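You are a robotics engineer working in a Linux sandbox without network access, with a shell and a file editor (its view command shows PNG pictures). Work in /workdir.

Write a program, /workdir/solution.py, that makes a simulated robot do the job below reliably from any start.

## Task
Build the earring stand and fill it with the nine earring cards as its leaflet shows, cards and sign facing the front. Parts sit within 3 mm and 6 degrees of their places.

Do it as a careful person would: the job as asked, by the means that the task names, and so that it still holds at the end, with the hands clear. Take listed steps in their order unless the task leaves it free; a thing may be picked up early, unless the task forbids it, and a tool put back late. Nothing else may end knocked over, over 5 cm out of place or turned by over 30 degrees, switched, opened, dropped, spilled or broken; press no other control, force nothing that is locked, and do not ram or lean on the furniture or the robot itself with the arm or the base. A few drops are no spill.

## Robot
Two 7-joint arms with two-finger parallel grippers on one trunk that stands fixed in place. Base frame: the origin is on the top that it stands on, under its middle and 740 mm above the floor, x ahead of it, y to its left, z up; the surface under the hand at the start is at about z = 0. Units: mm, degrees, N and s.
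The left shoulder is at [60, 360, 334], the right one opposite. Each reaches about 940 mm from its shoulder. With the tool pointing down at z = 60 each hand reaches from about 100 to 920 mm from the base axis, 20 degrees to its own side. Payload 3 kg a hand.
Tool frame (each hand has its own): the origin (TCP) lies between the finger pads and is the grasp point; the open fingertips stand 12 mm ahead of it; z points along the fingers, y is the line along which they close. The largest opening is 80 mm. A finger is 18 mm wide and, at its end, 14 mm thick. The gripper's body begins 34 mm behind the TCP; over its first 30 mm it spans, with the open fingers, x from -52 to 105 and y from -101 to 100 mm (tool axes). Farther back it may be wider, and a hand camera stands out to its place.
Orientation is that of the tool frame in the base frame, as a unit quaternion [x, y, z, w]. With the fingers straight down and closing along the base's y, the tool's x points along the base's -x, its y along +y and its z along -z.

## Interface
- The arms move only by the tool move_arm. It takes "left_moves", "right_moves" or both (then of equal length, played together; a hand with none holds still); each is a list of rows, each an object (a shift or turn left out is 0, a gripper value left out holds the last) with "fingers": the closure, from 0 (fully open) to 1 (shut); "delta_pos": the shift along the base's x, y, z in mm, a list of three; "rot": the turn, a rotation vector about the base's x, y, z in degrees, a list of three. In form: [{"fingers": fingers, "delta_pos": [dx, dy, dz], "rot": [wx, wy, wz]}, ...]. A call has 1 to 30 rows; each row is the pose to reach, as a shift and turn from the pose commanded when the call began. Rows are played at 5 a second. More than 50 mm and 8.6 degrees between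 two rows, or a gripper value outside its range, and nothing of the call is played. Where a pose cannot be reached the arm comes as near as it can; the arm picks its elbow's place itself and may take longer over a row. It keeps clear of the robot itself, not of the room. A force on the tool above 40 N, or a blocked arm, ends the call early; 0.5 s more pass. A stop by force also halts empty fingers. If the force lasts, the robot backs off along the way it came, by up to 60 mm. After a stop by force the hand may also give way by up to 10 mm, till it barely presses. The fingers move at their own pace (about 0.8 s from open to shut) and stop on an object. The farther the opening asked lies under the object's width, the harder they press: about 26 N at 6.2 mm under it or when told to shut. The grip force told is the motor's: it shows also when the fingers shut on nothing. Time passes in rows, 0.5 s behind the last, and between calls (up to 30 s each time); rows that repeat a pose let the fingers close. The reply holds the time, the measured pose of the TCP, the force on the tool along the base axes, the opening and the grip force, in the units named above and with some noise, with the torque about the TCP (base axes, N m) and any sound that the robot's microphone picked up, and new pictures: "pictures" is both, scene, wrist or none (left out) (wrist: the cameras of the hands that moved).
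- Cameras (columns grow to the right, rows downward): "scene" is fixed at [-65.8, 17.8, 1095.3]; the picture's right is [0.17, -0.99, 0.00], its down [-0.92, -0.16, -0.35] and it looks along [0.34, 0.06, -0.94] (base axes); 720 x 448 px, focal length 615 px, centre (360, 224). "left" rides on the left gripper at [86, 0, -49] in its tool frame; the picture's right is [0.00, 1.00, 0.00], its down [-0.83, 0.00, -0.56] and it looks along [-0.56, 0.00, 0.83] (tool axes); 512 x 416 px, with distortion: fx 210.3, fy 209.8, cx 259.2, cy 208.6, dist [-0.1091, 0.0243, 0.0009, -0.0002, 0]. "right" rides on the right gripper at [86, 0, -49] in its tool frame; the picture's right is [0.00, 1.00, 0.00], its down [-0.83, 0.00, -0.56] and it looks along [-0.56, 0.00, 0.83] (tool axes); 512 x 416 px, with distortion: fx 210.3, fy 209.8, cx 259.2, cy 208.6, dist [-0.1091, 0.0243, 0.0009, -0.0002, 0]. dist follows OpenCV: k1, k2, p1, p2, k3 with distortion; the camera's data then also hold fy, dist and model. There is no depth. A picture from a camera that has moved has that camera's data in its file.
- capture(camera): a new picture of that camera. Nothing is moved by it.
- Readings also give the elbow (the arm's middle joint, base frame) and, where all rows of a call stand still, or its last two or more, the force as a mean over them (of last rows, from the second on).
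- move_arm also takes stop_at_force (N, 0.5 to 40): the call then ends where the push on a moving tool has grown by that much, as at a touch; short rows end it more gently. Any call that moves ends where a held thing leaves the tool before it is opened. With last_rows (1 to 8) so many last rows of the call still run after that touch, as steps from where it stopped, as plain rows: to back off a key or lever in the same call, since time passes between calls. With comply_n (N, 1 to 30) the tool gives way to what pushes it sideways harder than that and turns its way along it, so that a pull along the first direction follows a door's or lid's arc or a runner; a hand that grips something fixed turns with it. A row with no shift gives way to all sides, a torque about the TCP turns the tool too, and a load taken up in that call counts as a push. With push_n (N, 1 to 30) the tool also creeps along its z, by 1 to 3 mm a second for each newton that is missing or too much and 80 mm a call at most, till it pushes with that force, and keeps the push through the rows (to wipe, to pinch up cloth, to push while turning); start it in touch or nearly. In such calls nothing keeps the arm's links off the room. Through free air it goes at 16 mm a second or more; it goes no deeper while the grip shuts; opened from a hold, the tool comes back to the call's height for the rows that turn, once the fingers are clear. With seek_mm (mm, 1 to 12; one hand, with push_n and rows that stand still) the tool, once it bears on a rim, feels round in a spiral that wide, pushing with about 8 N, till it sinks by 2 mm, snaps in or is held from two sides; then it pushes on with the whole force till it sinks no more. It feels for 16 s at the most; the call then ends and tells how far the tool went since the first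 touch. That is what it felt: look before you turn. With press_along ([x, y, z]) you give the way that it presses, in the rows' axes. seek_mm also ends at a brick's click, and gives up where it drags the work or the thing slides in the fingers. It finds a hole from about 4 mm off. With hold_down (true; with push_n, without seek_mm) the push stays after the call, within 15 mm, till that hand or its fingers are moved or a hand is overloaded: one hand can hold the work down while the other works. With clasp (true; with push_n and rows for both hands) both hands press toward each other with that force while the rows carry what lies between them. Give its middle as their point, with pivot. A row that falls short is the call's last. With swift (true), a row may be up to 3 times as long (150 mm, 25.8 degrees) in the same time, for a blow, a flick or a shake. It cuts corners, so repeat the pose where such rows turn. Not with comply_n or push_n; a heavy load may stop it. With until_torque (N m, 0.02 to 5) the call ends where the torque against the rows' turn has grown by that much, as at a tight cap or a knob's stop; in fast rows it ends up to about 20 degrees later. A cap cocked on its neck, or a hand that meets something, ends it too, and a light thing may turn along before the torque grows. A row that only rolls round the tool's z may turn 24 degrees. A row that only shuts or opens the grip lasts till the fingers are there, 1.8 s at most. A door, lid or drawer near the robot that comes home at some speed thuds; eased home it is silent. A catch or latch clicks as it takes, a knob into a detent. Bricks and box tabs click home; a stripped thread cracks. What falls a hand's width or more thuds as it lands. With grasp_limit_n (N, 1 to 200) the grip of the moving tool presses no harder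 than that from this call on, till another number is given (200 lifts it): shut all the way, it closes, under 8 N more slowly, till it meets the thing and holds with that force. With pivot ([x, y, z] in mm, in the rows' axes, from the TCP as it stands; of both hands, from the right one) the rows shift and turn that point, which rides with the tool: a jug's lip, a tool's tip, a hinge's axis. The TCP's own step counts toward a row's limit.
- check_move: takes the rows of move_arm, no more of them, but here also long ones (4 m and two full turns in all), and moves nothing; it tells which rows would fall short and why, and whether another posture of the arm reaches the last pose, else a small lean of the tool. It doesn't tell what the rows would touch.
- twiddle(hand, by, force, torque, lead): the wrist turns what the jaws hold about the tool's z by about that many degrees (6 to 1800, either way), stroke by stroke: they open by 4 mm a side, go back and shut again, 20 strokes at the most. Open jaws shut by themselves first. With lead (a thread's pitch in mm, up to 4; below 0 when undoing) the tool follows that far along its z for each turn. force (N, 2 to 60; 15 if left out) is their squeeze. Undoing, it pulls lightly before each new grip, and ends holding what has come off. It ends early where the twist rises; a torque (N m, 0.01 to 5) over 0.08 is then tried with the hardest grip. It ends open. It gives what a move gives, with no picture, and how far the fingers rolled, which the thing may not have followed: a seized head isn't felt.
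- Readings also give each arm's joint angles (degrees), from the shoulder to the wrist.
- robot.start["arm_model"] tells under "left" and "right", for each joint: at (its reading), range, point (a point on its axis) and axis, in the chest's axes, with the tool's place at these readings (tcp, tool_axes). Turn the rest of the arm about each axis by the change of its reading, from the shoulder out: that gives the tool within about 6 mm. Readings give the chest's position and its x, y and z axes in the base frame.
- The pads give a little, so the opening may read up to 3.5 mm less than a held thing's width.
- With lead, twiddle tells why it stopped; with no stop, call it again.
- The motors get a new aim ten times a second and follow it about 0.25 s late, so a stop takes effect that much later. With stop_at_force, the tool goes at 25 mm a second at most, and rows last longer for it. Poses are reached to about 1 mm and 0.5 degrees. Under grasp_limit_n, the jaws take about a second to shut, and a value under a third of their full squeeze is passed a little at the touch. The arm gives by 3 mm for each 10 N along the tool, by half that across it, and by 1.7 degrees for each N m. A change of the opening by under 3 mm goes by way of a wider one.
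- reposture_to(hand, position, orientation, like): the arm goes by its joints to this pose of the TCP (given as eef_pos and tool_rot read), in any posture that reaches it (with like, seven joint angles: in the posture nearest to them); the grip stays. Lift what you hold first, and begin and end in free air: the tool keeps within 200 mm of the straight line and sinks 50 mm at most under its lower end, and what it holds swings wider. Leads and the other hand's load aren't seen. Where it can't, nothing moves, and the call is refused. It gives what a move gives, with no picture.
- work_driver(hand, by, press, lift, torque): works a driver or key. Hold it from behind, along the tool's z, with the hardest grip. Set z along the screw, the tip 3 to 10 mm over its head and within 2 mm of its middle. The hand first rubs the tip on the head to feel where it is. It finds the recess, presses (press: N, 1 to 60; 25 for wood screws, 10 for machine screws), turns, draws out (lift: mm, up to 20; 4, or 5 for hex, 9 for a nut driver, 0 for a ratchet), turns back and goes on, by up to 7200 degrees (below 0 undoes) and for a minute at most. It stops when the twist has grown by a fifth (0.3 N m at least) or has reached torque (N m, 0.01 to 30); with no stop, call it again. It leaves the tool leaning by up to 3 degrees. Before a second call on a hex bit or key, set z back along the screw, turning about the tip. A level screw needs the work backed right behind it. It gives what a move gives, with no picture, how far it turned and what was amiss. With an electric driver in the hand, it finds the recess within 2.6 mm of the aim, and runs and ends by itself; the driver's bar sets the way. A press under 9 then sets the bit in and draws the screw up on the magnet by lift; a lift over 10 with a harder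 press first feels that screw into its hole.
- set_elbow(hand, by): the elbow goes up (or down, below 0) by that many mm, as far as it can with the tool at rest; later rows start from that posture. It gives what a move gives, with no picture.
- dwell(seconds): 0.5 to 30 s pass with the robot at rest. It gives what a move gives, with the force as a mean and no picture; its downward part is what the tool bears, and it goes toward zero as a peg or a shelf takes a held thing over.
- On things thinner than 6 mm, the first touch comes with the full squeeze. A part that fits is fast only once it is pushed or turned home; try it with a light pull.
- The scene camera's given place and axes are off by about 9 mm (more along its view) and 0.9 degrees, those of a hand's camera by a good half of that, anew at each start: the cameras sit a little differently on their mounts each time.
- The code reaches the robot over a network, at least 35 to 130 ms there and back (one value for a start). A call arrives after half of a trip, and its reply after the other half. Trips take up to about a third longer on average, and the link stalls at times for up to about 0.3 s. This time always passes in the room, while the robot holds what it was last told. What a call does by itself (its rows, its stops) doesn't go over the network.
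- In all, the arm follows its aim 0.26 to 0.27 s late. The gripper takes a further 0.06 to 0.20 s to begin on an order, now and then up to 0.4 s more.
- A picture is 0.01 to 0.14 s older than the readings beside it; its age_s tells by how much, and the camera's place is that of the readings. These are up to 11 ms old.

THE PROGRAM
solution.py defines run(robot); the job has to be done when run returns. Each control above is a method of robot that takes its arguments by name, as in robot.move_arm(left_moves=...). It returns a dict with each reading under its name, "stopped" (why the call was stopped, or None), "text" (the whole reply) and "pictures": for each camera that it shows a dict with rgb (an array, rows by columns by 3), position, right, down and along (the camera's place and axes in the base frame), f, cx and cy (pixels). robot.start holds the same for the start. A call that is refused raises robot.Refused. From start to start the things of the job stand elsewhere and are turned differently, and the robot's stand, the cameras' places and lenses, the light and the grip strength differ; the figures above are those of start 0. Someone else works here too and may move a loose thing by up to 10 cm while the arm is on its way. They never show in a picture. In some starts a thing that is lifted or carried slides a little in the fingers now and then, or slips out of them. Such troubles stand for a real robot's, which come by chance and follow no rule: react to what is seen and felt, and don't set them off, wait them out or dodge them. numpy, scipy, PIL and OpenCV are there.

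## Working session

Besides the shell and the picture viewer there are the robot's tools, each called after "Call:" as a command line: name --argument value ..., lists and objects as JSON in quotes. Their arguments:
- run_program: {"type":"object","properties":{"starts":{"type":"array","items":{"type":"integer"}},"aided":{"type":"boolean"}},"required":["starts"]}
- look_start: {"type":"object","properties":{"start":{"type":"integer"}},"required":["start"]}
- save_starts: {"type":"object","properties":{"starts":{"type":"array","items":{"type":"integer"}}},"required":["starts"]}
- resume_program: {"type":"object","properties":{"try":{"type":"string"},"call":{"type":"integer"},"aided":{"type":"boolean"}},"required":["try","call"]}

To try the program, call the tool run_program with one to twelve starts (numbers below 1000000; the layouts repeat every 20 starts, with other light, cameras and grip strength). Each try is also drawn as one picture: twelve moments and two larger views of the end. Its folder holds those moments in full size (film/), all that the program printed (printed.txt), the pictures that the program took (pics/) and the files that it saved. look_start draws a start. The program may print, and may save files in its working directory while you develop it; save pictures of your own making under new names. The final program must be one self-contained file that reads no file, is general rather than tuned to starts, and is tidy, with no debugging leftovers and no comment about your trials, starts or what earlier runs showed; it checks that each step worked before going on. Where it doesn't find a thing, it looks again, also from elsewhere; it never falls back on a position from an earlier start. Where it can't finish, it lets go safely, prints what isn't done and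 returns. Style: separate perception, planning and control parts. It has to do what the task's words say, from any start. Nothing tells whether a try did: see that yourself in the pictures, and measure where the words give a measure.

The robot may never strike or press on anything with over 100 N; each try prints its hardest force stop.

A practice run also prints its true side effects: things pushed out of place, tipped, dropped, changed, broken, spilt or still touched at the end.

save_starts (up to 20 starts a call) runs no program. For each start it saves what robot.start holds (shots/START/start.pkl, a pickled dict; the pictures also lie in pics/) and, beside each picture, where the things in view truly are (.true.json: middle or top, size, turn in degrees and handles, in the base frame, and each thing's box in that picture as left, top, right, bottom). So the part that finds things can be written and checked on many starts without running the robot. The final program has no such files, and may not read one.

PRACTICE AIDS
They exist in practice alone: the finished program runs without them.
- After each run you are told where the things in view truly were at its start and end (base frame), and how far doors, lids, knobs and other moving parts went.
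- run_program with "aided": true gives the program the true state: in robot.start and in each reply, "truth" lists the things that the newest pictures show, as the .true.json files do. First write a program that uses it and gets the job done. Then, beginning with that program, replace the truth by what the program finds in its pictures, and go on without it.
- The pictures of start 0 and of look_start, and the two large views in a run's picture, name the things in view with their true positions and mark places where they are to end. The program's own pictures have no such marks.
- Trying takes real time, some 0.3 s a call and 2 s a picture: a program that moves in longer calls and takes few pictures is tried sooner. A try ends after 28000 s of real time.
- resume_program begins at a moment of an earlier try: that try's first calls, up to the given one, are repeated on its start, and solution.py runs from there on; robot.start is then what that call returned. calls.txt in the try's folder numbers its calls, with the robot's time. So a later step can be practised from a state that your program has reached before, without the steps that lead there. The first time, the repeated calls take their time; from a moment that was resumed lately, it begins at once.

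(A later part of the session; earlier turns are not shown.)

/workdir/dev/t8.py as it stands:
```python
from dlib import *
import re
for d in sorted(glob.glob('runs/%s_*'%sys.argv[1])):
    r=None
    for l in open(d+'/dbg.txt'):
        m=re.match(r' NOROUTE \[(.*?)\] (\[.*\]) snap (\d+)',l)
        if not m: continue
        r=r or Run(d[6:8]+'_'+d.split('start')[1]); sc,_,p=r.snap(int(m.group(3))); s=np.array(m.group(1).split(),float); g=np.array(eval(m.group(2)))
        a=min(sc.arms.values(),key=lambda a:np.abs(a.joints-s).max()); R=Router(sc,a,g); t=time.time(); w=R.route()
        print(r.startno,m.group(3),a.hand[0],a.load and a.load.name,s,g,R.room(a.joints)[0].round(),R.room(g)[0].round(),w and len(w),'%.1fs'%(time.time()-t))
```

```bash
cd /workdir && cat dev/src/32_grasps.py dev/src/33_places.py dev/src/34_transfers.py
```

```text
TILTS = both_ways(0, 8, 16, 21, 27, 35, 45, 60)
FEW_TILTS = both_ways(0, 25, 50)


@dataclass(eq=False)
class Grasp:
    """The tool's pose in a part's frame, the part's width between the fingers, and the opening to come with.
    With `rock` the hand comes leaning to one finger's side, and the closing fingers rock the part on its edge."""
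    pose: np.ndarray
    width: float
    opening: float
    cost: float
    rock: float = 0.0

    @property
    def edgewise(self):
        """Whether the fingers hold a plate by its edges."""
        return self.width > 40


def pinches(along, across, width, points, tilts=FEW_TILTS, spare=20.0):
    """Yields grasps that come along one axis and close across another, at points (x, y, z, cost)."""
    for (*point, cost), side, tilt in itertools.product(points, SIDES, tilts):
        pose = pose_of(point, np.c_[np.cross(side * across, along), side * across, along]) @ turn(y=tilt)
        yield Grasp(pose, width, min(width + spare, WIDEST), cost + (tilt / 40) ** 2)


def spread_out(x, offsets, z, cost=0.0):
    return [(x, y, z, cost + abs(y) / 25) for y in both_ways(*offsets)]


def cheek_grasps():
    yield from pinches(-Z, Y, 6, [(32, 0, 105, 0), (47, 0, 101, 0.7), (-14, 0, 74, 0.5), (-52, 0, 36, 2)], TILTS)
    yield from pinches(-X, Y, 6, [(51, 0, 100, 1), (51, 0, 65, 0), (51, 0, 32, 1)])
    yield from pinches(X, Y, 6, [(-51, 0, 32, 1)])
    yield from pinches(Z, Y, 6, [(-35, 0, 12, 1), (35, 0, 12, 1)])
    for side, (y, tilts, cost) in itertools.product(SIDES, ((1, both_ways(0, 25), 1), (FINGERTIP - 4, both_ways(0, 10), 3))):
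        yield from pinches(-side * Y, X, 41.2, [(43, side * y, 101, cost)], tilts)
        yield from pinches(-side * Y, Z, 52, [(-38, side * y, 26, cost + 1)], tilts)


def rail_grasps():
    yield from pinches(-Z, X, 18, spread_out(0, (0, 20, 40, 60, 74), 17.5), both_ways(0, 8, 16, 25), 14)
    yield from pinches(Z, X, 18, spread_out(0, (0, 40, 70), 1.5), both_ways(0, 20), 14)
    for side in SIDES:
        yield from pinches(-side * X, Z, 19, spread_out(8 * side, (0, 30, 70), 9.5), both_ways(0, 20), 14)


def post_grasps():
    for yaw in range(0, 180, 30):
        yield from pinches(-Z, radial(yaw), 12, [(0, 0, 196, 0)], both_ways(0, 12, 25, 45), 18)
        for side in SIDES:
            out = side * radial(yaw + 90)
            points = [(*(5 * out + z * Z), cost) for z, cost in ((194, 3), (106, 1), (50, 2))]
            yield from pinches(-out, radial(yaw), 12, points, both_ways(0, 20), 18)


def sign_grasps():
    yield from pinches(-Z, X, 22, spread_out(0, (0, 20, 40), 27), TILTS, 18)
    for grasp, rock in itertools.product(pinches(-Z, X, 22, spread_out(0, (0, 20, 40), 27), [0], 18), both_ways(7, 14, 20)):
        yield replace(grasp, rock=rock, opening=grasp.opening + abs(rock), cost=grasp.cost + abs(rock) / 5)
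    yield from pinches(Z, X, 22, spread_out(0, (0, 40), 9))
    for side in SIDES:
        yield from pinches(-side * Y, X, 22, [(0, 68 * side, 18, 2)])
        yield from pinches(-side * X, Z, 36, spread_out(5 * side, (0, 40), 18))


def card_grasps():
    yield from pinches(-Z, X, 1.5, spread_out(0, (0, 13), 62) + spread_out(0, (0, 13), 67, 0.8), TILTS)
    yield from pinches(Z, X, 1.5, spread_out(0, (0, 13), 2, 0.5))
    yield from pinches(-Z, Y, 50, [(0, 0, 56, 2)], spare=16)
    for side in SIDES:
        yield from pinches(-side * Y, X, 1.5, [(0, 21 * side, 60, 1), (0, 21 * side, 8, 1)])
        yield from pinches(-side * Y, X, 1.5, [(0, 24 * side, 65, 1.5)], both_ways(24, 30))
        for x, cost in ((2, 2), (FINGERTIP - 2, 4)):
            yield from pinches(-side * X, Y, 50, [(side * x, 0, z, cost) for z in (14, 33)], [0], 16)
            yield from pinches(-side * X, Z, 66, [(side * x, 0, 33, cost + 1)], [0])


def fitting(shape, grasps):
    """Those grasps at which nothing but the finger pads meets the part."""
    return [grasp for grasp in grasps
            if hand_room(Solids.join([HAND, CAMERA]), [grasp.pose], shape.solids)[0] > 4
            and (shape is POST or hand_room(finger_solids(grasp.width + 1), [grasp.pose], shape.solids)[0] > 0)]


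@dataclass
class Handling:
    """How a kind of part is gripped and set in place."""
    grasps: list
    yaws: tuple        # turns about its upright that leave it the same
    depth: float       # from the first touch down to its seat
    push: float        # the force in N at which a descent stops
    sight: tuple       # azimuth to either side, dip and distance for the other hand's camera
    play: tuple = (0.6, 0.6, 0.8, 1.0, 1.0, 0.6)     # how far it may shift and turn in its seat


HANDLING = {
    CHEEK: Handling(fitting(CHEEK, cheek_grasps()), (0,), 20, 9.0, (75, 30, 170)),
    RAIL: Handling(fitting(RAIL, rail_grasps()), (0, 180), 13, 5.0, (55, 30, 230)),
    POST: Handling(fitting(POST, post_grasps()), tuple(range(0, 360, 30)), 20, 7.0, (100, 30, 190)),
    SIGN: Handling(fitting(SIGN, sign_grasps()), (0,), 20, 6.0, (50, 10, 190)),
    **dict.fromkeys(CARDS.values(), Handling(fitting(CARDS["hoop"], card_grasps()), (0,), 10, 3.5, (30, 25, 140),
                                             (0.6, 0.8, 0.8, 1.0, 3.0, 0.8))),
}


def backed_off(tool, distance):
    return tool @ shift(z=-distance)


@functools.cache
def sharing(shape, grasp):
    """The grasps with which the other hand can come and hold a part that is held with this one."""
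    grasps = [other for other in HANDLING[shape].grasps if not other.rock]
    hand = hand_solids(grasp.opening).at([grasp.pose, backed_off(grasp.pose, 30)])
    free = []
    for opening in {other.opening for other in grasps}:
        alike = [other for other in grasps if other.opening == opening]
        for distance in (0, 30):
            tools = [backed_off(other.pose, distance) for other in alike]
            alike = tools and list(itertools.compress(alike, hand_room(hand_solids(opening), tools, hand, 8) > 7))
        free += alike
    return free
HOVER = 20.0
LEAFLET_ROWS = (("hoop", "drop", "hoop"), ("daisy", "hoop", "daisy"), ("drop", "daisy", "drop"))
# From the top row down: how far the cards lean forward in the slot and above it, so that the hand misses the rows behind.
CARD_LEANS = ((2.0, 0.0), (4.0, -3.0), (7.0, 7.0))
SIGN_HEIGHT = 198.0


@dataclass(eq=False)
class Place:
    """A place for a part: for which shape, its pose in the base's frame, and the places that bear it."""
    name: str
    shape: Shape
    base: Thing
    local: np.ndarray
    bearers: tuple = ()
    leans: tuple = (0.0, 0.0)
    part: Thing = None

    @property
    def hover(self):
        return HANDLING[self.shape].depth + HOVER

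    def turn_of(self, part):
        """Of the turns that leave the part the same, the one that brings it nearest to the place's pose."""
        turns = [turn(z=yaw) for yaw in HANDLING[self.shape].yaws]
        return min(turns, key=lambda turned: apart(part.pose @ turned, self.base.pose @ self.local)[1])

    def seat(self):
        """Where the part's foot belongs, given how its bearers sit."""
        pose = self.base.pose @ self.local
        if self.bearers:
            tops = [carry(bearer.part.pose - self.base.pose @ bearer.local, bearer.shape.high * Z) for bearer in self.bearers]
            pose[:2, 3] += np.mean(tops, axis=0)[:2]
        return pose

    def at_rest(self):
        return self.seat() @ CARD_AT_REST if self.shape in CARDS.values() else self.seat()

    def holds(self, part):
        """Whether the part stands here the right way round, with its whole foot on the seat and not leaning back."""
        off = inverse(self.seat()) @ part.pose @ self.turn_of(part)
        return (length(off[:2, 3]) < 3 and np.abs(carry(off, self.shape.corners[::2])[:, 2]).max() < 2.5
                and off[0, 0] > 0.95 and off[2, 2] > 0.985 and off[0, 2] < 0.05)

    def height_of(self, part):
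        return (inverse(self.seat()) @ part.pose)[2, 3]

    def above(self, height):
        """The part's pose on its way down, at a height above the seat."""
        return self.seat() @ turn(y=-np.interp(height, (0, self.hover), self.leans)) @ shift(z=height)

    def way_in(self):
        """The part's poses from just above the first touch to a little under its seat.
        A card goes in with one corner first, and that corner is led to the slot's end."""
        depth = HANDLING[self.shape].depth
        if self.shape not in CARDS.values():
            return [self.above(depth + 4), self.above(-1.5)]
        tipped = turn_about(self.shape.low * Y, x=6)
        return [self.above(depth + 4) @ shift(y=3) @ tipped, self.above(depth - 3.5) @ shift(y=3) @ tipped,
                self.above(depth - 3.5) @ shift(y=-1.2) @ tipped, self.above(depth - 4) @ shift(y=-0.8), self.above(-1.5)]

    def sights(self, farther, swing):
        """Wishes for a picture of the place with the part's foot over it, from either side."""
        azimuth, dip, distance = HANDLING[self.shape].sight
        foot = self.shape.corners[::2] * 0.85
        points = np.concatenate([carry(self.above(height), foot) for height in (self.hover - HOVER + 3, self.hover + 15)])
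        return [Sight(points, heading(self.base.pose) + side * azimuth, dip, distance * farther, swing) for side in SIDES]


def leaflet_steps(base):
    """The places that each of the leaflet's steps fills."""
    words = {1: "left", 0: "middle", -1: "right"}
    cheeks = [Place(f"{words[side]} cheek", CHEEK, base, shift(-8.3, 97 * side, 6)) for side in SIDES]
    rails = [Place(f"{level} rail", RAIL, base, shift(x - 8.2, 0, z - 7), tuple(cheeks))
             for level, (x, z) in zip(("bottom", "middle", "top"), STEPS)]
    rows = [[Place(f"{words[side]} card on the {rail.name}", CARDS[kind], base,
                   rail.local @ shift(0, CARD_PITCH * side, 9), (rail,), leans) for side, kind in zip(words, kinds)]
            for rail, kinds, leans in zip(rails[::-1], LEAFLET_ROWS, CARD_LEANS)]
    posts = [Place(f"{words[side]} post", POST, base, shift(70, 60 * side, 6)) for side in SIDES]
    return [cheeks, rails, *rows, posts, [Place("sign", SIGN, base, shift(70, 0, SIGN_HEIGHT), tuple(posts))]]
RELEASE = 12.0
BACK_OFF = 55.0
HANDOVER_COST = 7.0


def gripping_pose(part, grasp):
    """Where the tool has to be. A part that leans in a slot will be set upright by the fingers."""
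    upright = shift(*part.pose[:3, 3]) @ turn(z=heading(part.pose))
    tool = (upright if part.carrier and not grasp.edgewise else part.pose) @ grasp.pose
    return tool @ turn_about((0, np.sign(grasp.rock) * grasp.width / 2, tool[2, 3]), x=grasp.rock)


def raised(tool, distance):
    """The tool moved as nearly upward as it can go with a part between its open fingers."""
    across = tool[:3, 1]
    return shift(*(distance * unit(Z - across * across[2] - 0.02 * tool[:3, 2]))) @ tool


@dataclass
class Reach:
    """A straight way for a hand, from a pose in free air to one at the work: the poses, postures and cost."""
    tools: list
    postures: list
    cost: float


class Reacher:
    """Judges straight ways for one arm that handles a part. The other arm is parked, or in the given postures."""

    def __init__(self, scene, arm, part, partner_postures=None):
        cards = [thing for thing in scene.things if thing.shape in CARDS.values() and thing is not part]
        firm = scene.obstacles(arm, [part, *cards], partner_postures or [PARKED])
        self.arm, self.part, self.deliveries = arm, part, {}
        # A card in a slot rocks out of the way.
        self.obstacles = Solids.join([firm, solids_of(cards).grown(-3)])

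    def reach(self, way, opening, tips=0.0):
        """The Reach along that way, or None. The fingers may meet something with their last `tips` mm."""
        hand = hand_solids(opening, FINGERTIP - tips)
        gaps = hand.at([*way, between(*way, 0.5)]).gaps(self.obstacles, 15).reshape(3, -1).min(0)
        body, fingers = gaps[:-6].min(), gaps[-6:].min()
        found = body > 2 and fingers > 1.5 and best_postures(self.arm, way, hand, self.obstacles)
        tightness = 3 * (1 - body / 15) ** 2 + 3 * max(1 - fingers / 5, 0) ** 2
        return Reach(way, found[1], tightness + found[0]) if found else None

    def fetch(self, grasp):
        """The way to take the part with that grasp, or None. A part that lies flat is taken with the tips on the ground."""
        tool = gripping_pose(self.part, grasp)
        tips = 4.5 if abs(self.part.pose[2, 2]) < 0.5 else 0.0
        if tool[2, 2] > 0.1 or grasp.rock and self.part.pose[2, 3] > 3:
            return None
        reaches = [self.reach([raised(tool, lift), tool], grasp.opening, tips) for lift in (60, 36)]
        return min(filter(None, reaches), key=lambda reach: reach.cost + (reach is reaches[1]), default=None)

    def delivery(self, place, grasp):
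        """The way to set the part in its place with that grasp, or None."""
        poses = [turn(z=yaw) @ grasp.pose for yaw in HANDLING[place.shape].yaws]
        key = place, min(tuple(pose.round(2).ravel()) for pose in poses)
        if key not in self.deliveries:
            reaches = [self.reach([place.above(place.hover) @ pose, place.above(0) @ pose], grasp.width + RELEASE)
                       for pose in poses if abs(pose[2, 1]) < 0.1]
            self.deliveries[key] = min(filter(None, reaches), key=lambda reach: reach.cost, default=None)
        return self.deliveries[key]


def meeting_poses(giver, held, taken):
    """(Cost, pose) for the poses of a part between the arms at which each hand comes from its own side."""
    wrists = [carry(grasp.pose, -150 * Z) for grasp in (held, taken)]
    level = pose_of((0, 0, 0), Rotation.align_vectors([giver.side * Y], [wrists[0] - wrists[1]])[0].as_matrix())
    level = level @ shift(*-(held.pose + taken.pose)[:3, 3] / 2)
    poses = []
    for x, z, yaw, roll in itertools.product((330, 420, 510), (230, 310, 400), both_ways(0, 25), range(0, 360, 30)):
        pose = shift(x, 0, z) @ turn(z=yaw) @ turn(y=roll) @ level
        pointing = (pose @ (held.pose + taken.pose))[:3, 2] / 2
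        poses.append((z / 150 + abs(yaw) / 50 - 2 * dot(pointing, unit(X - Z)), pose))
    return sorted(poses, key=cost_of)[:120]


class Relay:
    """Plans how a part gets to its place: in the hand that takes it up, or passed from hand to hand.
    A hold is an arm with a grasp; `failures` are the (part, arm, grasp) with which something has gone wrong."""

    def __init__(self, scene, part, place, failures=()):
        self.scene, self.part, self.place = scene, part, place
        self.failed = [hold for other, *hold in failures if other is part]
        self.reachers = {arm: Reacher(scene, arm, part) for arm in scene.arms.values()}

    def penalty(self, arm, grasp):
        return sum(2 + 4 * (failed_grasp is grasp) for failed_arm, failed_grasp in self.failed if failed_arm is arm)

    def holds(self):
        """Yields (cost still to come, hold) for the holds from which the part can get to its place, the cheapest first."""
        queue, order, done = [], itertools.count(), set()

        def put(cost, stage, *hold):
            if hold not in done or stage == "passed on":
                heapq.heappush(queue, (cost, next(order), stage, hold))

        for arm, grasp in itertools.product(self.reachers, HANDLING[self.part.shape].grasps):
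            put(grasp.cost + self.penalty(arm, grasp), "untried", arm, grasp)
        while queue:
            cost, _, stage, (arm, grasp) = heapq.heappop(queue)
            if stage == "untried":
                reach = self.reachers[arm].delivery(self.place, grasp)
                if reach:
                    put(cost + reach.cost, "good", arm, grasp)
            elif stage == "passed on":
                giver = self.scene.partner(arm)
                for other in sharing(self.part.shape, grasp):
                    put(cost + other.cost + self.penalty(giver, other), "good", giver, other)
            elif (arm, grasp) not in done:
                done.add((arm, grasp))
                yield cost, (arm, grasp)
                put(cost + HANDOVER_COST, "passed on", arm, grasp)

    def fetches(self):
        """Yields (cost, (part, arm, grasp, reach)) for the ways to take the part up."""
        def work_out(hold):
            reach = self.reachers[hold[0]].fetch(hold[1])
            return reach and (reach.cost, (self.part, *hold, reach))

        return cheapest_first(self.holds(), work_out)

    def delivery(self, arm):
        return self.reachers[arm].delivery(self.place, arm.held)

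    def meeting(self, giver, grasp):
        """(Cost, (grasp, the giver's reach, the taker's reach)) for handing the part over to that grasp, or None."""
        def work_out(pose):
            given, taken = ([backed_off(pose @ g.pose, BACK_OFF), pose @ g.pose] for g in (giver.held, grasp))
            reacher = self.reachers[giver]
            give = (hand_room(giver.gripper(), given, reacher.obstacles).min() > 25
                    and reacher.reach(given, giver.grasp.opening))
            take = give and Reacher(self.scene, self.scene.partner(giver), self.part, give.postures[1:]).reach(taken, grasp.opening)
            return take and (give.cost + take.cost, (grasp, give, take))

        return next(cheapest_first(meeting_poses(giver, giver.held, grasp), work_out), None)

    def handover(self, giver):
        """(Grasp, the giver's reach, the taker's reach) for the best handover, or None if none is worth while."""
        direct, free = self.delivery(giver), sharing(self.part.shape, giver.held)
        limit = direct.cost + self.penalty(giver, giver.grasp) - HANDOVER_COST if direct else np.inf
        holds = itertools.takewhile(lambda hold: cost_of(hold) < limit, self.holds() if limit > 0 else ())
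        meetings = (self.meeting(giver, grasp) for _, (arm, grasp) in holds if arm is not giver and grasp in free)
        return next((meeting[1] for meeting in itertools.islice(meetings, 25) if meeting), None)


def ways_down(scene, arm):
    """Yields reaches that bring the load down to the table, the farthest from other things first."""
    reacher = Reacher(scene, arm, arm.load)
    height = max(carry(arm.grip, arm.load.shape.corners)[:, 2].max(), FINGERTIP)
    spots = lattice(range(260, 560, 50), arm.side * np.arange(-150, 500, 50), [0])
    room = solids_of(thing for thing in scene.things if thing is not arm.load).distances(spots).min(1)
    for spot, yaw in itertools.product(spots[np.argsort(-room)[:30]], range(0, 360, 90)):
        tool = shift(*spot) @ turn(z=yaw) @ turn(y=180)
        if reach := reacher.reach([backed_off(tool, height + 60), backed_off(tool, height + 5)], WIDEST):
            yield reach


def fetches_for(scene, place, failures=()):
    """Like Relay.fetches, for any spare part that suits the place. Parts that stand close to an arm's column
    count as cheaper, since they block their neighbours and can't be set in with just any grasp.
    So does a loose part that has given trouble, since it may lie in the way."""
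    def fetches(part):
        distance = min(length((part.middle - arm.chain.shoulder)[:2]) for arm in scene.arms.values())
        bonus = np.interp(distance, (100, 208, 235), (16, 12, 0))
        bonus += 25 * (not part.carrier and any(part in failure for failure in failures))
        return ((cost - bonus, fetch) for cost, fetch in Relay(scene, part, place, failures).fetches())

    spare = [thing for thing in scene.things if thing.shape is place.shape and thing.carrier is not place.base]
    return heapq.merge(*map(fetches, spare), key=cost_of)


def easiest_order(scene, places):
    """The cost and the order in which the places are filled most easily, found by playing each order through."""
    orders = []
    for place in places:
        for cost, (part, *_) in itertools.islice(fetches_for(scene, place), 1):
            things = [replace(part, pose=place.at_rest(), carrier=place.base) if thing is part else thing
                      for thing in scene.things]
            further, order = easiest_order(replace(scene, things=things), [other for other in places if other is not place])
            orders.append((cost + further, [place] + order))
    return min(orders, key=cost_of, default=(100 * len(places), places))
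```

```bash
cd /workdir && sed -i 's/^        a=min(sc.arms/        if len(sys.argv)>2 and abs(g-PARKED).max()>1: continue\n        a=min(sc.arms/' dev/t8.py && (time timeout 500 dev/py dev/t8.py 027 p) 2>&1 | tail -24
```

```text
41 12 l None [ 68.  19.  -3. 130.  -8.  45. -18.] [  0. -45.   0.  95.   0. 110. -30.] [30. 33.] [ 30. 162.] None 6.8s
45 9 l None [ 61.   2. -10. 156. -47.  17. -84.] [  0. -45.   0.  95.   0. 110. -30.] [30. 23.] [ 30. 162.] None 7.5s

real	0m15.496s
user	0m15.204s
sys	0m0.160s
```

```bash
cd /workdir && cat dev/src/22_find.py; cat dev/dlib.py
```

```text
def on_table(shift_by, turn_by):
    """The spread of a thing that stays flat on the table."""
    return np.array([shift_by, shift_by, 0, 0, 0, turn_by], float)


def best_views(views, points, count=3):
    """Those views that show the points largest."""
    sizes = [view.shows(points, Solids.boxes([])).mean() / length(view.pose[:3, 3] - points.mean(0)) for view in views]
    return [views[k] for k in np.argsort(sizes)[::-1][:count] if sizes[k] > 0]


def mean_under(layer, mask):
    """For each cell the layer's mean under the mask, laid with its middle on that cell."""
    return cv2.filter2D(layer, -1, np.float32(mask / mask.sum()), borderType=cv2.BORDER_CONSTANT)


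CLUTTER_HEIGHT = 38.0


class Chart:
    """A stretch of the table as seen from straight above, put together from several views."""
    CELL = 3.0

    def __init__(self, views, low=(60, -1000), high=(820, 1000)):
        self.views = views
        self.grid = np.stack(np.meshgrid(*map(np.arange, low, high, [self.CELL] * 2), [0.0], indexing="ij"), -1)[:, :, 0]

    def layer(self, materials, height, cover=Solids.boxes([]), unseen=0.0):
        """For each cell at that height: how much it looks like one of the materials."""
        points = (self.grid + height * Z).astype(np.float32)
        coarse = points[2::4, 2::4]
        total, weights = 1e-6 * unseen, 1e-6
        for view in self.views:
            rays = view.pose[:3, 3] - coarse
            shown = view.shows(coarse.reshape(-1, 3), cover).reshape(coarse.shape[:2])
            weight = cv2.resize(shown * unit(rays)[..., 2] ** 4 * 300 / length(rays), points.shape[1::-1])
            tones = view.tones(points)
            total = total + weight * np.max([likeness(tones, material) for material in materials], axis=0)
            weights = weights + weight
        return (total / weights).astype(np.float32)

    def peaks(self, score, yaws, reach, spacing, least):
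        """Yields the frames at which a pattern fits, the best first. score(cells) rates the pattern at each cell,
        given the places of the cells round it in the pattern's axes."""
        count = int(reach / self.CELL)
        cells = np.moveaxis(np.mgrid[-count:count + 1, -count:count + 1], 0, -1) * self.CELL
        scores, best = np.zeros((2, *self.grid.shape[:2]))
        for yaw in yaws:
            rating = score(cells @ turn(z=yaw)[:2, :2])
            best[rating > scores] = yaw
            scores = np.maximum(scores, rating)
        while scores.max() > least:
            cell = np.unravel_index(scores.argmax(), scores.shape)
            frame = shift(*self.grid[cell]) @ turn(z=best[cell])
            yield frame
            scores[(np.abs(carry(inverse(frame), self.grid))[..., :2] < spacing).all(-1)] = 0

    def spots(self, shape, attitude=None, floor=0.0):
        """Yields the poses at which the shape may lie in that attitude, the likeliest first."""
        centred = (shift() if attitude is None else attitude) @ shift(*-shape.middle)
        half = np.abs(carry(centred, shape.corners)).max(0)
        layer = self.layer([shape.material] + ["black"] * (shape is RACK), floor + half[2])
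        gap = 3 + 0.5 * half[2]

        def score(cells):
            outside = (np.abs(cells) - half[:2]).max(-1)
            return mean_under(layer, outside < 1) - mean_under(layer, (outside > gap) & (outside < gap + 12))

        for frame in self.peaks(score, range(-90, 90, 4), length(half[:2]) + gap + 15, half[:2] + 12, 0.15):
            yield frame @ shift(z=floor + half[2]) @ centred

    def leaflets(self):
        """White boards that lean back from a straight foot on the table."""
        white, table = self.layer(["white"], 0), self.layer(["table"], 0)
        half, limit = LEAFLET.high[1] - 12, self.far_edge() - 90

        def score(cells):
            along = np.abs(cells[..., 1]) < half
            board, before = along & (np.abs(cells[..., 0] - 20) < 20), along & (np.abs(cells[..., 0] + 12) < 12)
            return (mean_under(white, board) * (1 - mean_under(table, board)) * (1 - mean_under(white, before))
                    * (mean_under(table, before) > 0.45) * (self.grid[..., 0] < limit))

        return [Thing("leaflet", LEAFLET, frame @ turn(y=LEAFLET_LEAN))
                for frame in self.peaks(score, range(-24, 25, 2), half + 20, (200, 2 * half), 0.4)]

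    def clutter(self, known):
        """Low boxes over the small things on the table that are none of the known ones."""
        table = self.layer(["table"], CLUTTER_HEIGHT / 2, known.grown(14), unseen=1.0)
        _, _, blobs, _ = cv2.connectedComponentsWithStats(cv2.medianBlur(np.uint8(table < 0.3), 3))
        corners = [(self.grid[i, j], self.grid[i + rows - 1, j + columns - 1])
                   for j, i, columns, rows, area in blobs[1:] if area > 12 and max(rows, columns) < 60]
        return Solids.boxes([(a[0] - 4, b[0] + 4, a[1] - 4, b[1] + 4, 0, CLUTTER_HEIGHT) for a, b in corners
                             if known.distances([(a + b) / 2]).min() > 30])

    def far_edge(self):
        """How far ahead the table reaches."""
        table = cv2.medianBlur(np.uint8(self.layer(["table"], 0) > 0.4), 7)
        return np.percentile((table * self.grid[..., 0]).max(0)[table.any(0)], 92)


def base_at(pose):
    return [Thing("base", BASE, pose)]


def holder_at(pose):
    block = Thing("parts block", HOLDER, pose)
    return ([block] + [Thing("cheek", CHEEK, pose @ shift(-24, 22 * side, 6), block) for side in SIDES]
            + [Thing("post", POST, pose @ shift(76, 22 * side, 6), block) for side in SIDES])


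def rack_at(pose, views):
    """The card block and its cards, each of the kind that its colour tells."""
    group = [Thing("card block", RACK, pose)]
    for row, column in itertools.product((-1, 0, 1), repeat=2):
        slot = pose @ shift(45 * row, CARD_PITCH * column, 5)
        group.append(Thing("card", CARDS["hoop"], slot @ CARD_AT_REST, group[0]))
    for card in group[1:]:
        points = carry(card.pose, card.shape.inner)
        cover = solids_of(other for other in group if other is not card)
        votes = dict.fromkeys(CARDS, 0.0)
        for view in views:
            tones = view.tones(points[view.shows(points, cover)])
            facing = abs(dot(unit(view.pose[:3, 3] - card.middle), card.pose[:3, 0]))
            for kind, shape in CARDS.items():
                votes[kind] += facing ** 2 * likeness(tones, shape.material).sum()
        kind = max(votes, key=votes.get)
        card.name, card.shape = f"{kind} card", CARDS[kind]
    return group


def overlaps(thing, things):
    others = solids_of(other for other in things if other is not thing)
    return thing.shape.solids.at(thing.pose).gaps(others, 1).min() < -4


def find(build, spots, views, things, yaws=(0,), most=6):
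    """Builds a group of things at each spot in turn. Returns the first that the pictures bear out, or []."""
    for spot in itertools.islice(spots, most):
        results = []
        for yaw in yaws:
            frame = shift(*spot[:2, 3]) @ turn(z=heading(spot))
            group = build(spun(spot, yaw))
            near = best_views(views, carry(group[0].pose, group[0].shape.inner))
            if near:
                results.append((locate(Freedom(group, frame, on_table(8, 5)), near, things + group, widenings=(1, 1)), group))
        agreed, group = max(results, key=lambda result: result[0], default=(0, []))
        if agreed > FOUND and not overlaps(group[0], things):
            return group
    return []


def calibrate(base, views, mounts):
    """Finds how the cameras sit on the hands, and where the base is, from views of the base."""
    agreeing = []
    for view in best_views(views, carry(base.pose, BASE.inner), len(views)):
        seen = replace(base)
        freedom = Freedom([seen], seen.pose, (9, 9, 7, 0.4, 0.4, 1.5))
        if locate(freedom, [view], []) > 0.6 and freedom.doubt() < 6:
            view.slack = view.slack @ inverse(view.pose) @ base.pose @ inverse(seen.pose) @ view.pose
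            agreeing.append(view)
        else:
            view.slack = shift()
    refine([Freedom([base], base.pose, on_table(20, 5))], agreeing, [], mounts=mounts)
    settle_flip(base, agreeing, [])


def traces(chart, material, things, fixed):
    """A function that rates rows of points from -1 to 1: whether all the chart's views show the material there,
    with no known thing to account for it."""
    known = Solids.join([solids_of(things), fixed])
    alike = [[t.shape.solids] if t.shape.material == material else [t.shape.trim, t.shape.hollows] for t in things]
    alike = Solids.join([fixed] + [Solids.join(solids).at(thing.pose).grown(2) for thing, solids in zip(things, alike)])
    cells, layers = chart.grid.reshape(-1, 3) + 0.1 * Z, []
    for view in chart.views:
        own = likeness(view.tones(chart.grid), material)
        free, unlike = (view.shows(cells, cover).reshape(own.shape) for cover in (known, alike))
        layers.append((view.pose[:3, 3], np.float32(own * unlike * (0.6 + 0.4 * free) - (1 - own) * free)))

    def seen_from(eye, layer, points):
        shadows = eye + (points - eye) * eye[2] / np.maximum(eye[2] - points[..., 2:], 1)
        return cv2.remap(layer, np.float32((shadows - cells[0])[..., 1::-1] / chart.CELL), None, cv2.INTER_LINEAR)

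    return lambda points: np.mean([seen_from(eye, layer, points) for eye, layer in layers], axis=0)


def likely_poses(part, chart, things, fixed, climbers=40, trials=60):
    """Yields poses at which a part may have come to rest, the likeliest first. They are drawn at random round
    the points with the most traces, and bettered in ever smaller steps."""
    rating, random = traces(chart, part.shape.material, things, fixed), np.random.default_rng(0)
    known, inner = Solids.join([solids_of(things), fixed]), part.shape.inner[:48] - part.shape.middle
    middles = random.choice(chart.grid.reshape(-1, 3), 30000) + random.exponential(30, (30000, 1)) * Z
    middles = random.choice(middles[np.argsort(-rating(middles[None])[0])[:100]], (climbers, trials))
    turns = Rotation.from_quat(random.normal(size=(climbers * trials, 4)))
    for step in np.geomspace(18, 1.5, 16):
        points = inner @ turns.as_matrix().transpose(0, 2, 1) + middles.reshape(-1, 1, 3)
        buried = known.distances(points[:, :8].reshape(-1, 3)).min(1).reshape(-1, 8) <= 0
        score = (rating(points).mean(1) - 0.3 * buried.mean(1)).reshape(climbers, trials)
        best = (np.arange(climbers) * trials + score.argmax(1))[np.argsort(-score.max(1))]
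        noise = random.normal(0, step, (climbers, trials, 6)) * np.linspace(0, 1.3, trials)[:, None]
        middles = middles.reshape(-1, 1, 3)[best] + noise[..., :3] / 2
        turns = Rotation.from_rotvec(noise[..., 3:].reshape(-1, 3), degrees=True) * turns[np.repeat(best, trials)]
    for middle, rotation in zip(middles[:, 0], turns[::trials].as_matrix()):
        yield pose_of(middle, rotation) @ shift(*-part.shape.middle)


def anyhow(part):
    """The freedom of a fallen part: it is least well known along its length, and in its turn about that."""
    size = part.shape.size
    turns = 250 / (size.sum() - size)
    return Freedom([part], part.pose @ shift(*part.shape.middle), np.r_[2 + size / 15, 1 + turns])


def best_fits(part, poses, views, things, most=10):
    """Fits the part at each of the poses that differ. Returns the poses of the good fits, the best first.
    Only a part that stands on edge may reach into another thing, which then has a slot there."""
    results, tried, before = [], [], part.pose
    for pose in poses:
        part.pose = pose
        if len(tried) < most and all(length(part.corners - other).max() > 15 for other in tried):
            tried += [carry(pose @ flip, part.shape.corners) for flip in (shift(), *part.shape.flips)]
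            agreed = locate(anyhow(part), views, things, widenings=(0, 1, 2))
            on_edge = abs(part.pose[2, part.shape.size.argmin()]) < 0.3
            if part.corners[:, 2].min() > -4 and (on_edge or not overlaps(part, things)):
                results.append((agreed, part.pose))
                if agreed > 0.85:
                    break
    part.pose = before
    return [pose for agreed, pose in sorted(results, key=lambda result: -result[0]) if agreed > FOUND]
import os; os.environ['OMP_NUM_THREADS']=os.environ['OPENBLAS_NUM_THREADS']='1'
import sys,pickle,json,time,glob
sys.path.insert(0,'/workdir/dev')
import sol
from sol import *
from mont import mont
from layouts import truth
np.set_printoptions(suppress=True,precision=2,linewidth=200)
def leaflet_places(b): return list(itertools.chain(*leaflet_steps(b)))
def true_things(T):
    out=[]
    for t in T:
        n=t['name']; yaw=t['yaw']+90
        if 'cheek' in n: sh=CHEEK
        elif 'post' in n: sh=POST
        elif 'rail' in n: sh=RAIL
        elif 'earring sign' in n: sh=SIGN
        elif 'earring card' in n: sh=CARDS[[k for k in CARDS if k in n][0]]
        elif 'stand base' in n: sh=BASE
        elif 'parts block' in n: sh=HOLDER
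        elif 'card block' in n: sh=RACK
        else: continue
        out.append(Thing(n,sh,shift(*t['centre'])@turn(z=yaw)@turn(y=-t['tilt'] if 'earring card' in n else 0)@shift(*-sh.middle)))
    return out
def views_of(run):
    L=pickle.load(open(f'/workdir/runs/{run}/log.pkl','rb')); M={h:GIVEN_MOUNT.copy() for h in HANDS}; V=[]
    for e in L:
        p=e['pic'];h=e['hand']
        ax=Rotation.from_matrix(np.transpose([p[k] for k in('right','down','along')])).as_matrix()
        if 'read' in e:
            r=e['read'];o=OTHER[h]
            tool=pose_of(r[h+'_eef_pos'],ax@GIVEN_MOUNT[:3,:3].T); ot=pose_of(r[o+'_eef_pos'],Rotation.from_quat(r[o+'_tool_rot']).as_matrix())
            cover=Solids.join([Solids.join([HAND,finger_solids(r[h+'_width'])]).at(tool),hand_solids(r[o+'_width']).at(ot)])
        else: tool=pose_of(e['eef'][:3,3],ax@GIVEN_MOUNT[:3,:3].T); cover=Solids(**e['cover'])
        V.append(View(p,tool,M[h],cover)); V[-1].hand=h; V[-1].name=e['name']
    return V,M
def draw(view,subjects,things,sc=2,crop=True,pad=25,label=''):
    im=cv2.resize(np.clip(view.picture['rgb'][...,::-1]*(150/np.exp(view.table_colour[1])),0,255).astype('u1'),None,fx=sc,fy=sc,interpolation=cv2.INTER_CUBIC); P=[]
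    for t in subjects:
        l=Outline(t,view,things)
        if not len(l.point): continue
        l.measure(2.); m=l.misses(); P+=list(l.pixel)
        for p,w,e in zip(l.pixel,l.worth,m):
            c=(0,255,0) if w>.3 and abs(e)<.7 else (0,255,255) if w>.3 and abs(e)<1.3 else (0,0,255)
            q=np.round((p+.5)*sc-.5).astype(int); im[q[1],q[0]]=c
            if sc>=2: im[q[1]:q[1]+2,q[0]:q[0]+2]=c
    if crop and P:
        lo=np.maximum((np.min(P,0)-pad)*sc,0).astype(int);hi=((np.max(P,0)+pad)*sc).astype(int); im=im[lo[1]:hi[1],lo[0]:hi[0]]
    if view.pose[2,1]>0: im=im[::-1,::-1]
    im=im.copy(); cv2.putText(im,label,(3,14),0,.5,(0,255,255),1)
    return im
FLAT=lambda a,b:(a,a,0,0,0,b)
def face_rows(t,v,T):
    l=Outline(t,v,T)
    if not len(l.point): return []
    l.measure(2.); e=t.shape.edges; rows=[]; m=l.misses()
    for i in np.flatnonzero(l.worth>.5):
        k=np.flatnonzero((length(e.point-l.local[0][i])<1e-6))[0]; r={}
        for n in e.normals[k]:
            a=np.abs(n).argmax()
            key=('xyz'[a]+'+-'[int(n[a]<0)],round(e.point[k][a],2)) if abs(n[a])>.9999 and t.shape is not POST or a==2 else ('r',0)
            r[key]=r.get(key,0)+(dot(n,l.local[2][i])*l.scale[i])*(np.sign(n[a]) if key[0]!='r' else .5 if t.shape is POST else 1)
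        rows.append((r,m[i]))
    return rows
def faces(rows):
    keys=sorted({k for r,_ in rows for k in r}); A=np.array([[r.get(k,0) for k in keys] for r,_ in rows]); b=np.array([m for _,m in rows]); x=np.zeros(len(keys))
    for c in(2,1,.5,.5):
        w=1/(1+((b-A@x)/c)**2); H=(A.T*w)@A+np.eye(len(keys))*.3; x=np.linalg.solve(H,(A.T*w)@b)
    sd=np.sqrt(np.diag(np.linalg.inv(H)))
    print('  '.join(f'{k[0]}{k[1]:g}>{k[1]+d:.2f}' for k,d,s in zip(keys,x,sd) if s<.5))
def shape_of(k): return Shape('white',[k]) if isinstance(k,tuple) else CARDS[k] if k in CARDS else getattr(sol,k)
def things_of(L): return [Thing(n,shape_of(k),p.copy()) for n,k,p in L]
class Run:
    def __init__(s,n):
        s.dir='/workdir/runs/%03d_start%d'%tuple(map(int,n.split('_'))); s.d=pickle.load(open(s.dir+'/dbg.pkl','rb')); s.startno=int(s.dir.split('start')[1])
        s.pics=sorted((f for f in glob.glob(s.dir+'/pics/*.png') if '/000_' not in f),key=lambda f:int(os.path.basename(f).split('_')[0]))
        s.mounts=s.d['mounts']; s.things=things_of(s.d['things'])
    @functools.cache
    def tc(s,h):
        f=glob.glob(s.dir+f'/pics/000_{h}.png') or [s.pics[next(i for i,e in enumerate(s.d['views']) if e['hand']==h)]]
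        return table_colour_in(dict(rgb=cv2.imread(f[0])[...,::-1]))
    def view(s,i,mount=None):
        e=s.d['views'][i]; v=View(dict(e['pic'],rgb=cv2.imread(s.pics[i])[...,::-1].copy()),e['tool'],s.mounts[e['hand']] if mount is None else mount,Solids(**e['cover']),s.tc(e['hand'])); v.hand=e['hand']; v.index=i%len(s.pics); return v
    def fit(s,k,after=True):
        r=s.d['fits'][k]; T=things_of(r['before']); V=[s.view(i,m) for i,m in zip(r['views'],r['mounts'])]; f=Freedom(T[:r['n']],r['frame'],r['spread'],r.get('loose',1))
        for v,sl in zip(V,r['slack' if after else 'slack0']): v.slack=sl
        if after: f.set(r['six'])
        return f,V,T,[T[i] for i in r['anchors']]
    def snap(s,k):
        class R: start=s.d['start']
        e=s.d['snaps'][k]; d=Driver(R); sc=d.scene; sc.things=things_of(e['things']); sc.fixtures=Solids(**e['fixtures'])
        g=lambda i:None if i is None else sc.things[i]
        for t,c in zip(sc.things,e['carriers']): t.carrier=g(c)
        for h,a in e['arms'].items(): vars(sc.arms[h]).update(a,load=g(a['load']),grasp=a['grasp'] and Grasp(**a['grasp']))
        places=leaflet_places(sc.things[0]) if sc.things else []
        for p,i in zip(places,e['parts']): p.part=g(i)
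        return sc,places,next((p for p in places if p.name==e['place']),None)
def show_fits(r,ks,cols=4,W=400,H=330,after=True):
    ims=[]
    for k in ks:
        f,V,T,A=r.fit(k,after)
        for v in V:
            im=draw(v,f.things,T,sc=3,pad=30); c=min(W/im.shape[1],H/im.shape[0]); im=cv2.resize(im,None,fx=c,fy=c,interpolation=cv2.INTER_AREA)
            cv2.putText(im,f'{k}/{v.index}',(3,14),0,.5,(0,255,255),1); ims.append(im)
    mont(ims,cols,'/workdir/view/a.png')
def show_views(r,ks,cols=3,c=1):
    ims=[]
    for k in ks:
        v=r.view(k); ims.append(cv2.resize(draw(v,[],[],sc=1,label=f'{v.index} {v.hand}'),None,fx=c,fy=c,interpolation=cv2.INTER_AREA))
    mont(ims,cols,'/workdir/view/a.png')
```

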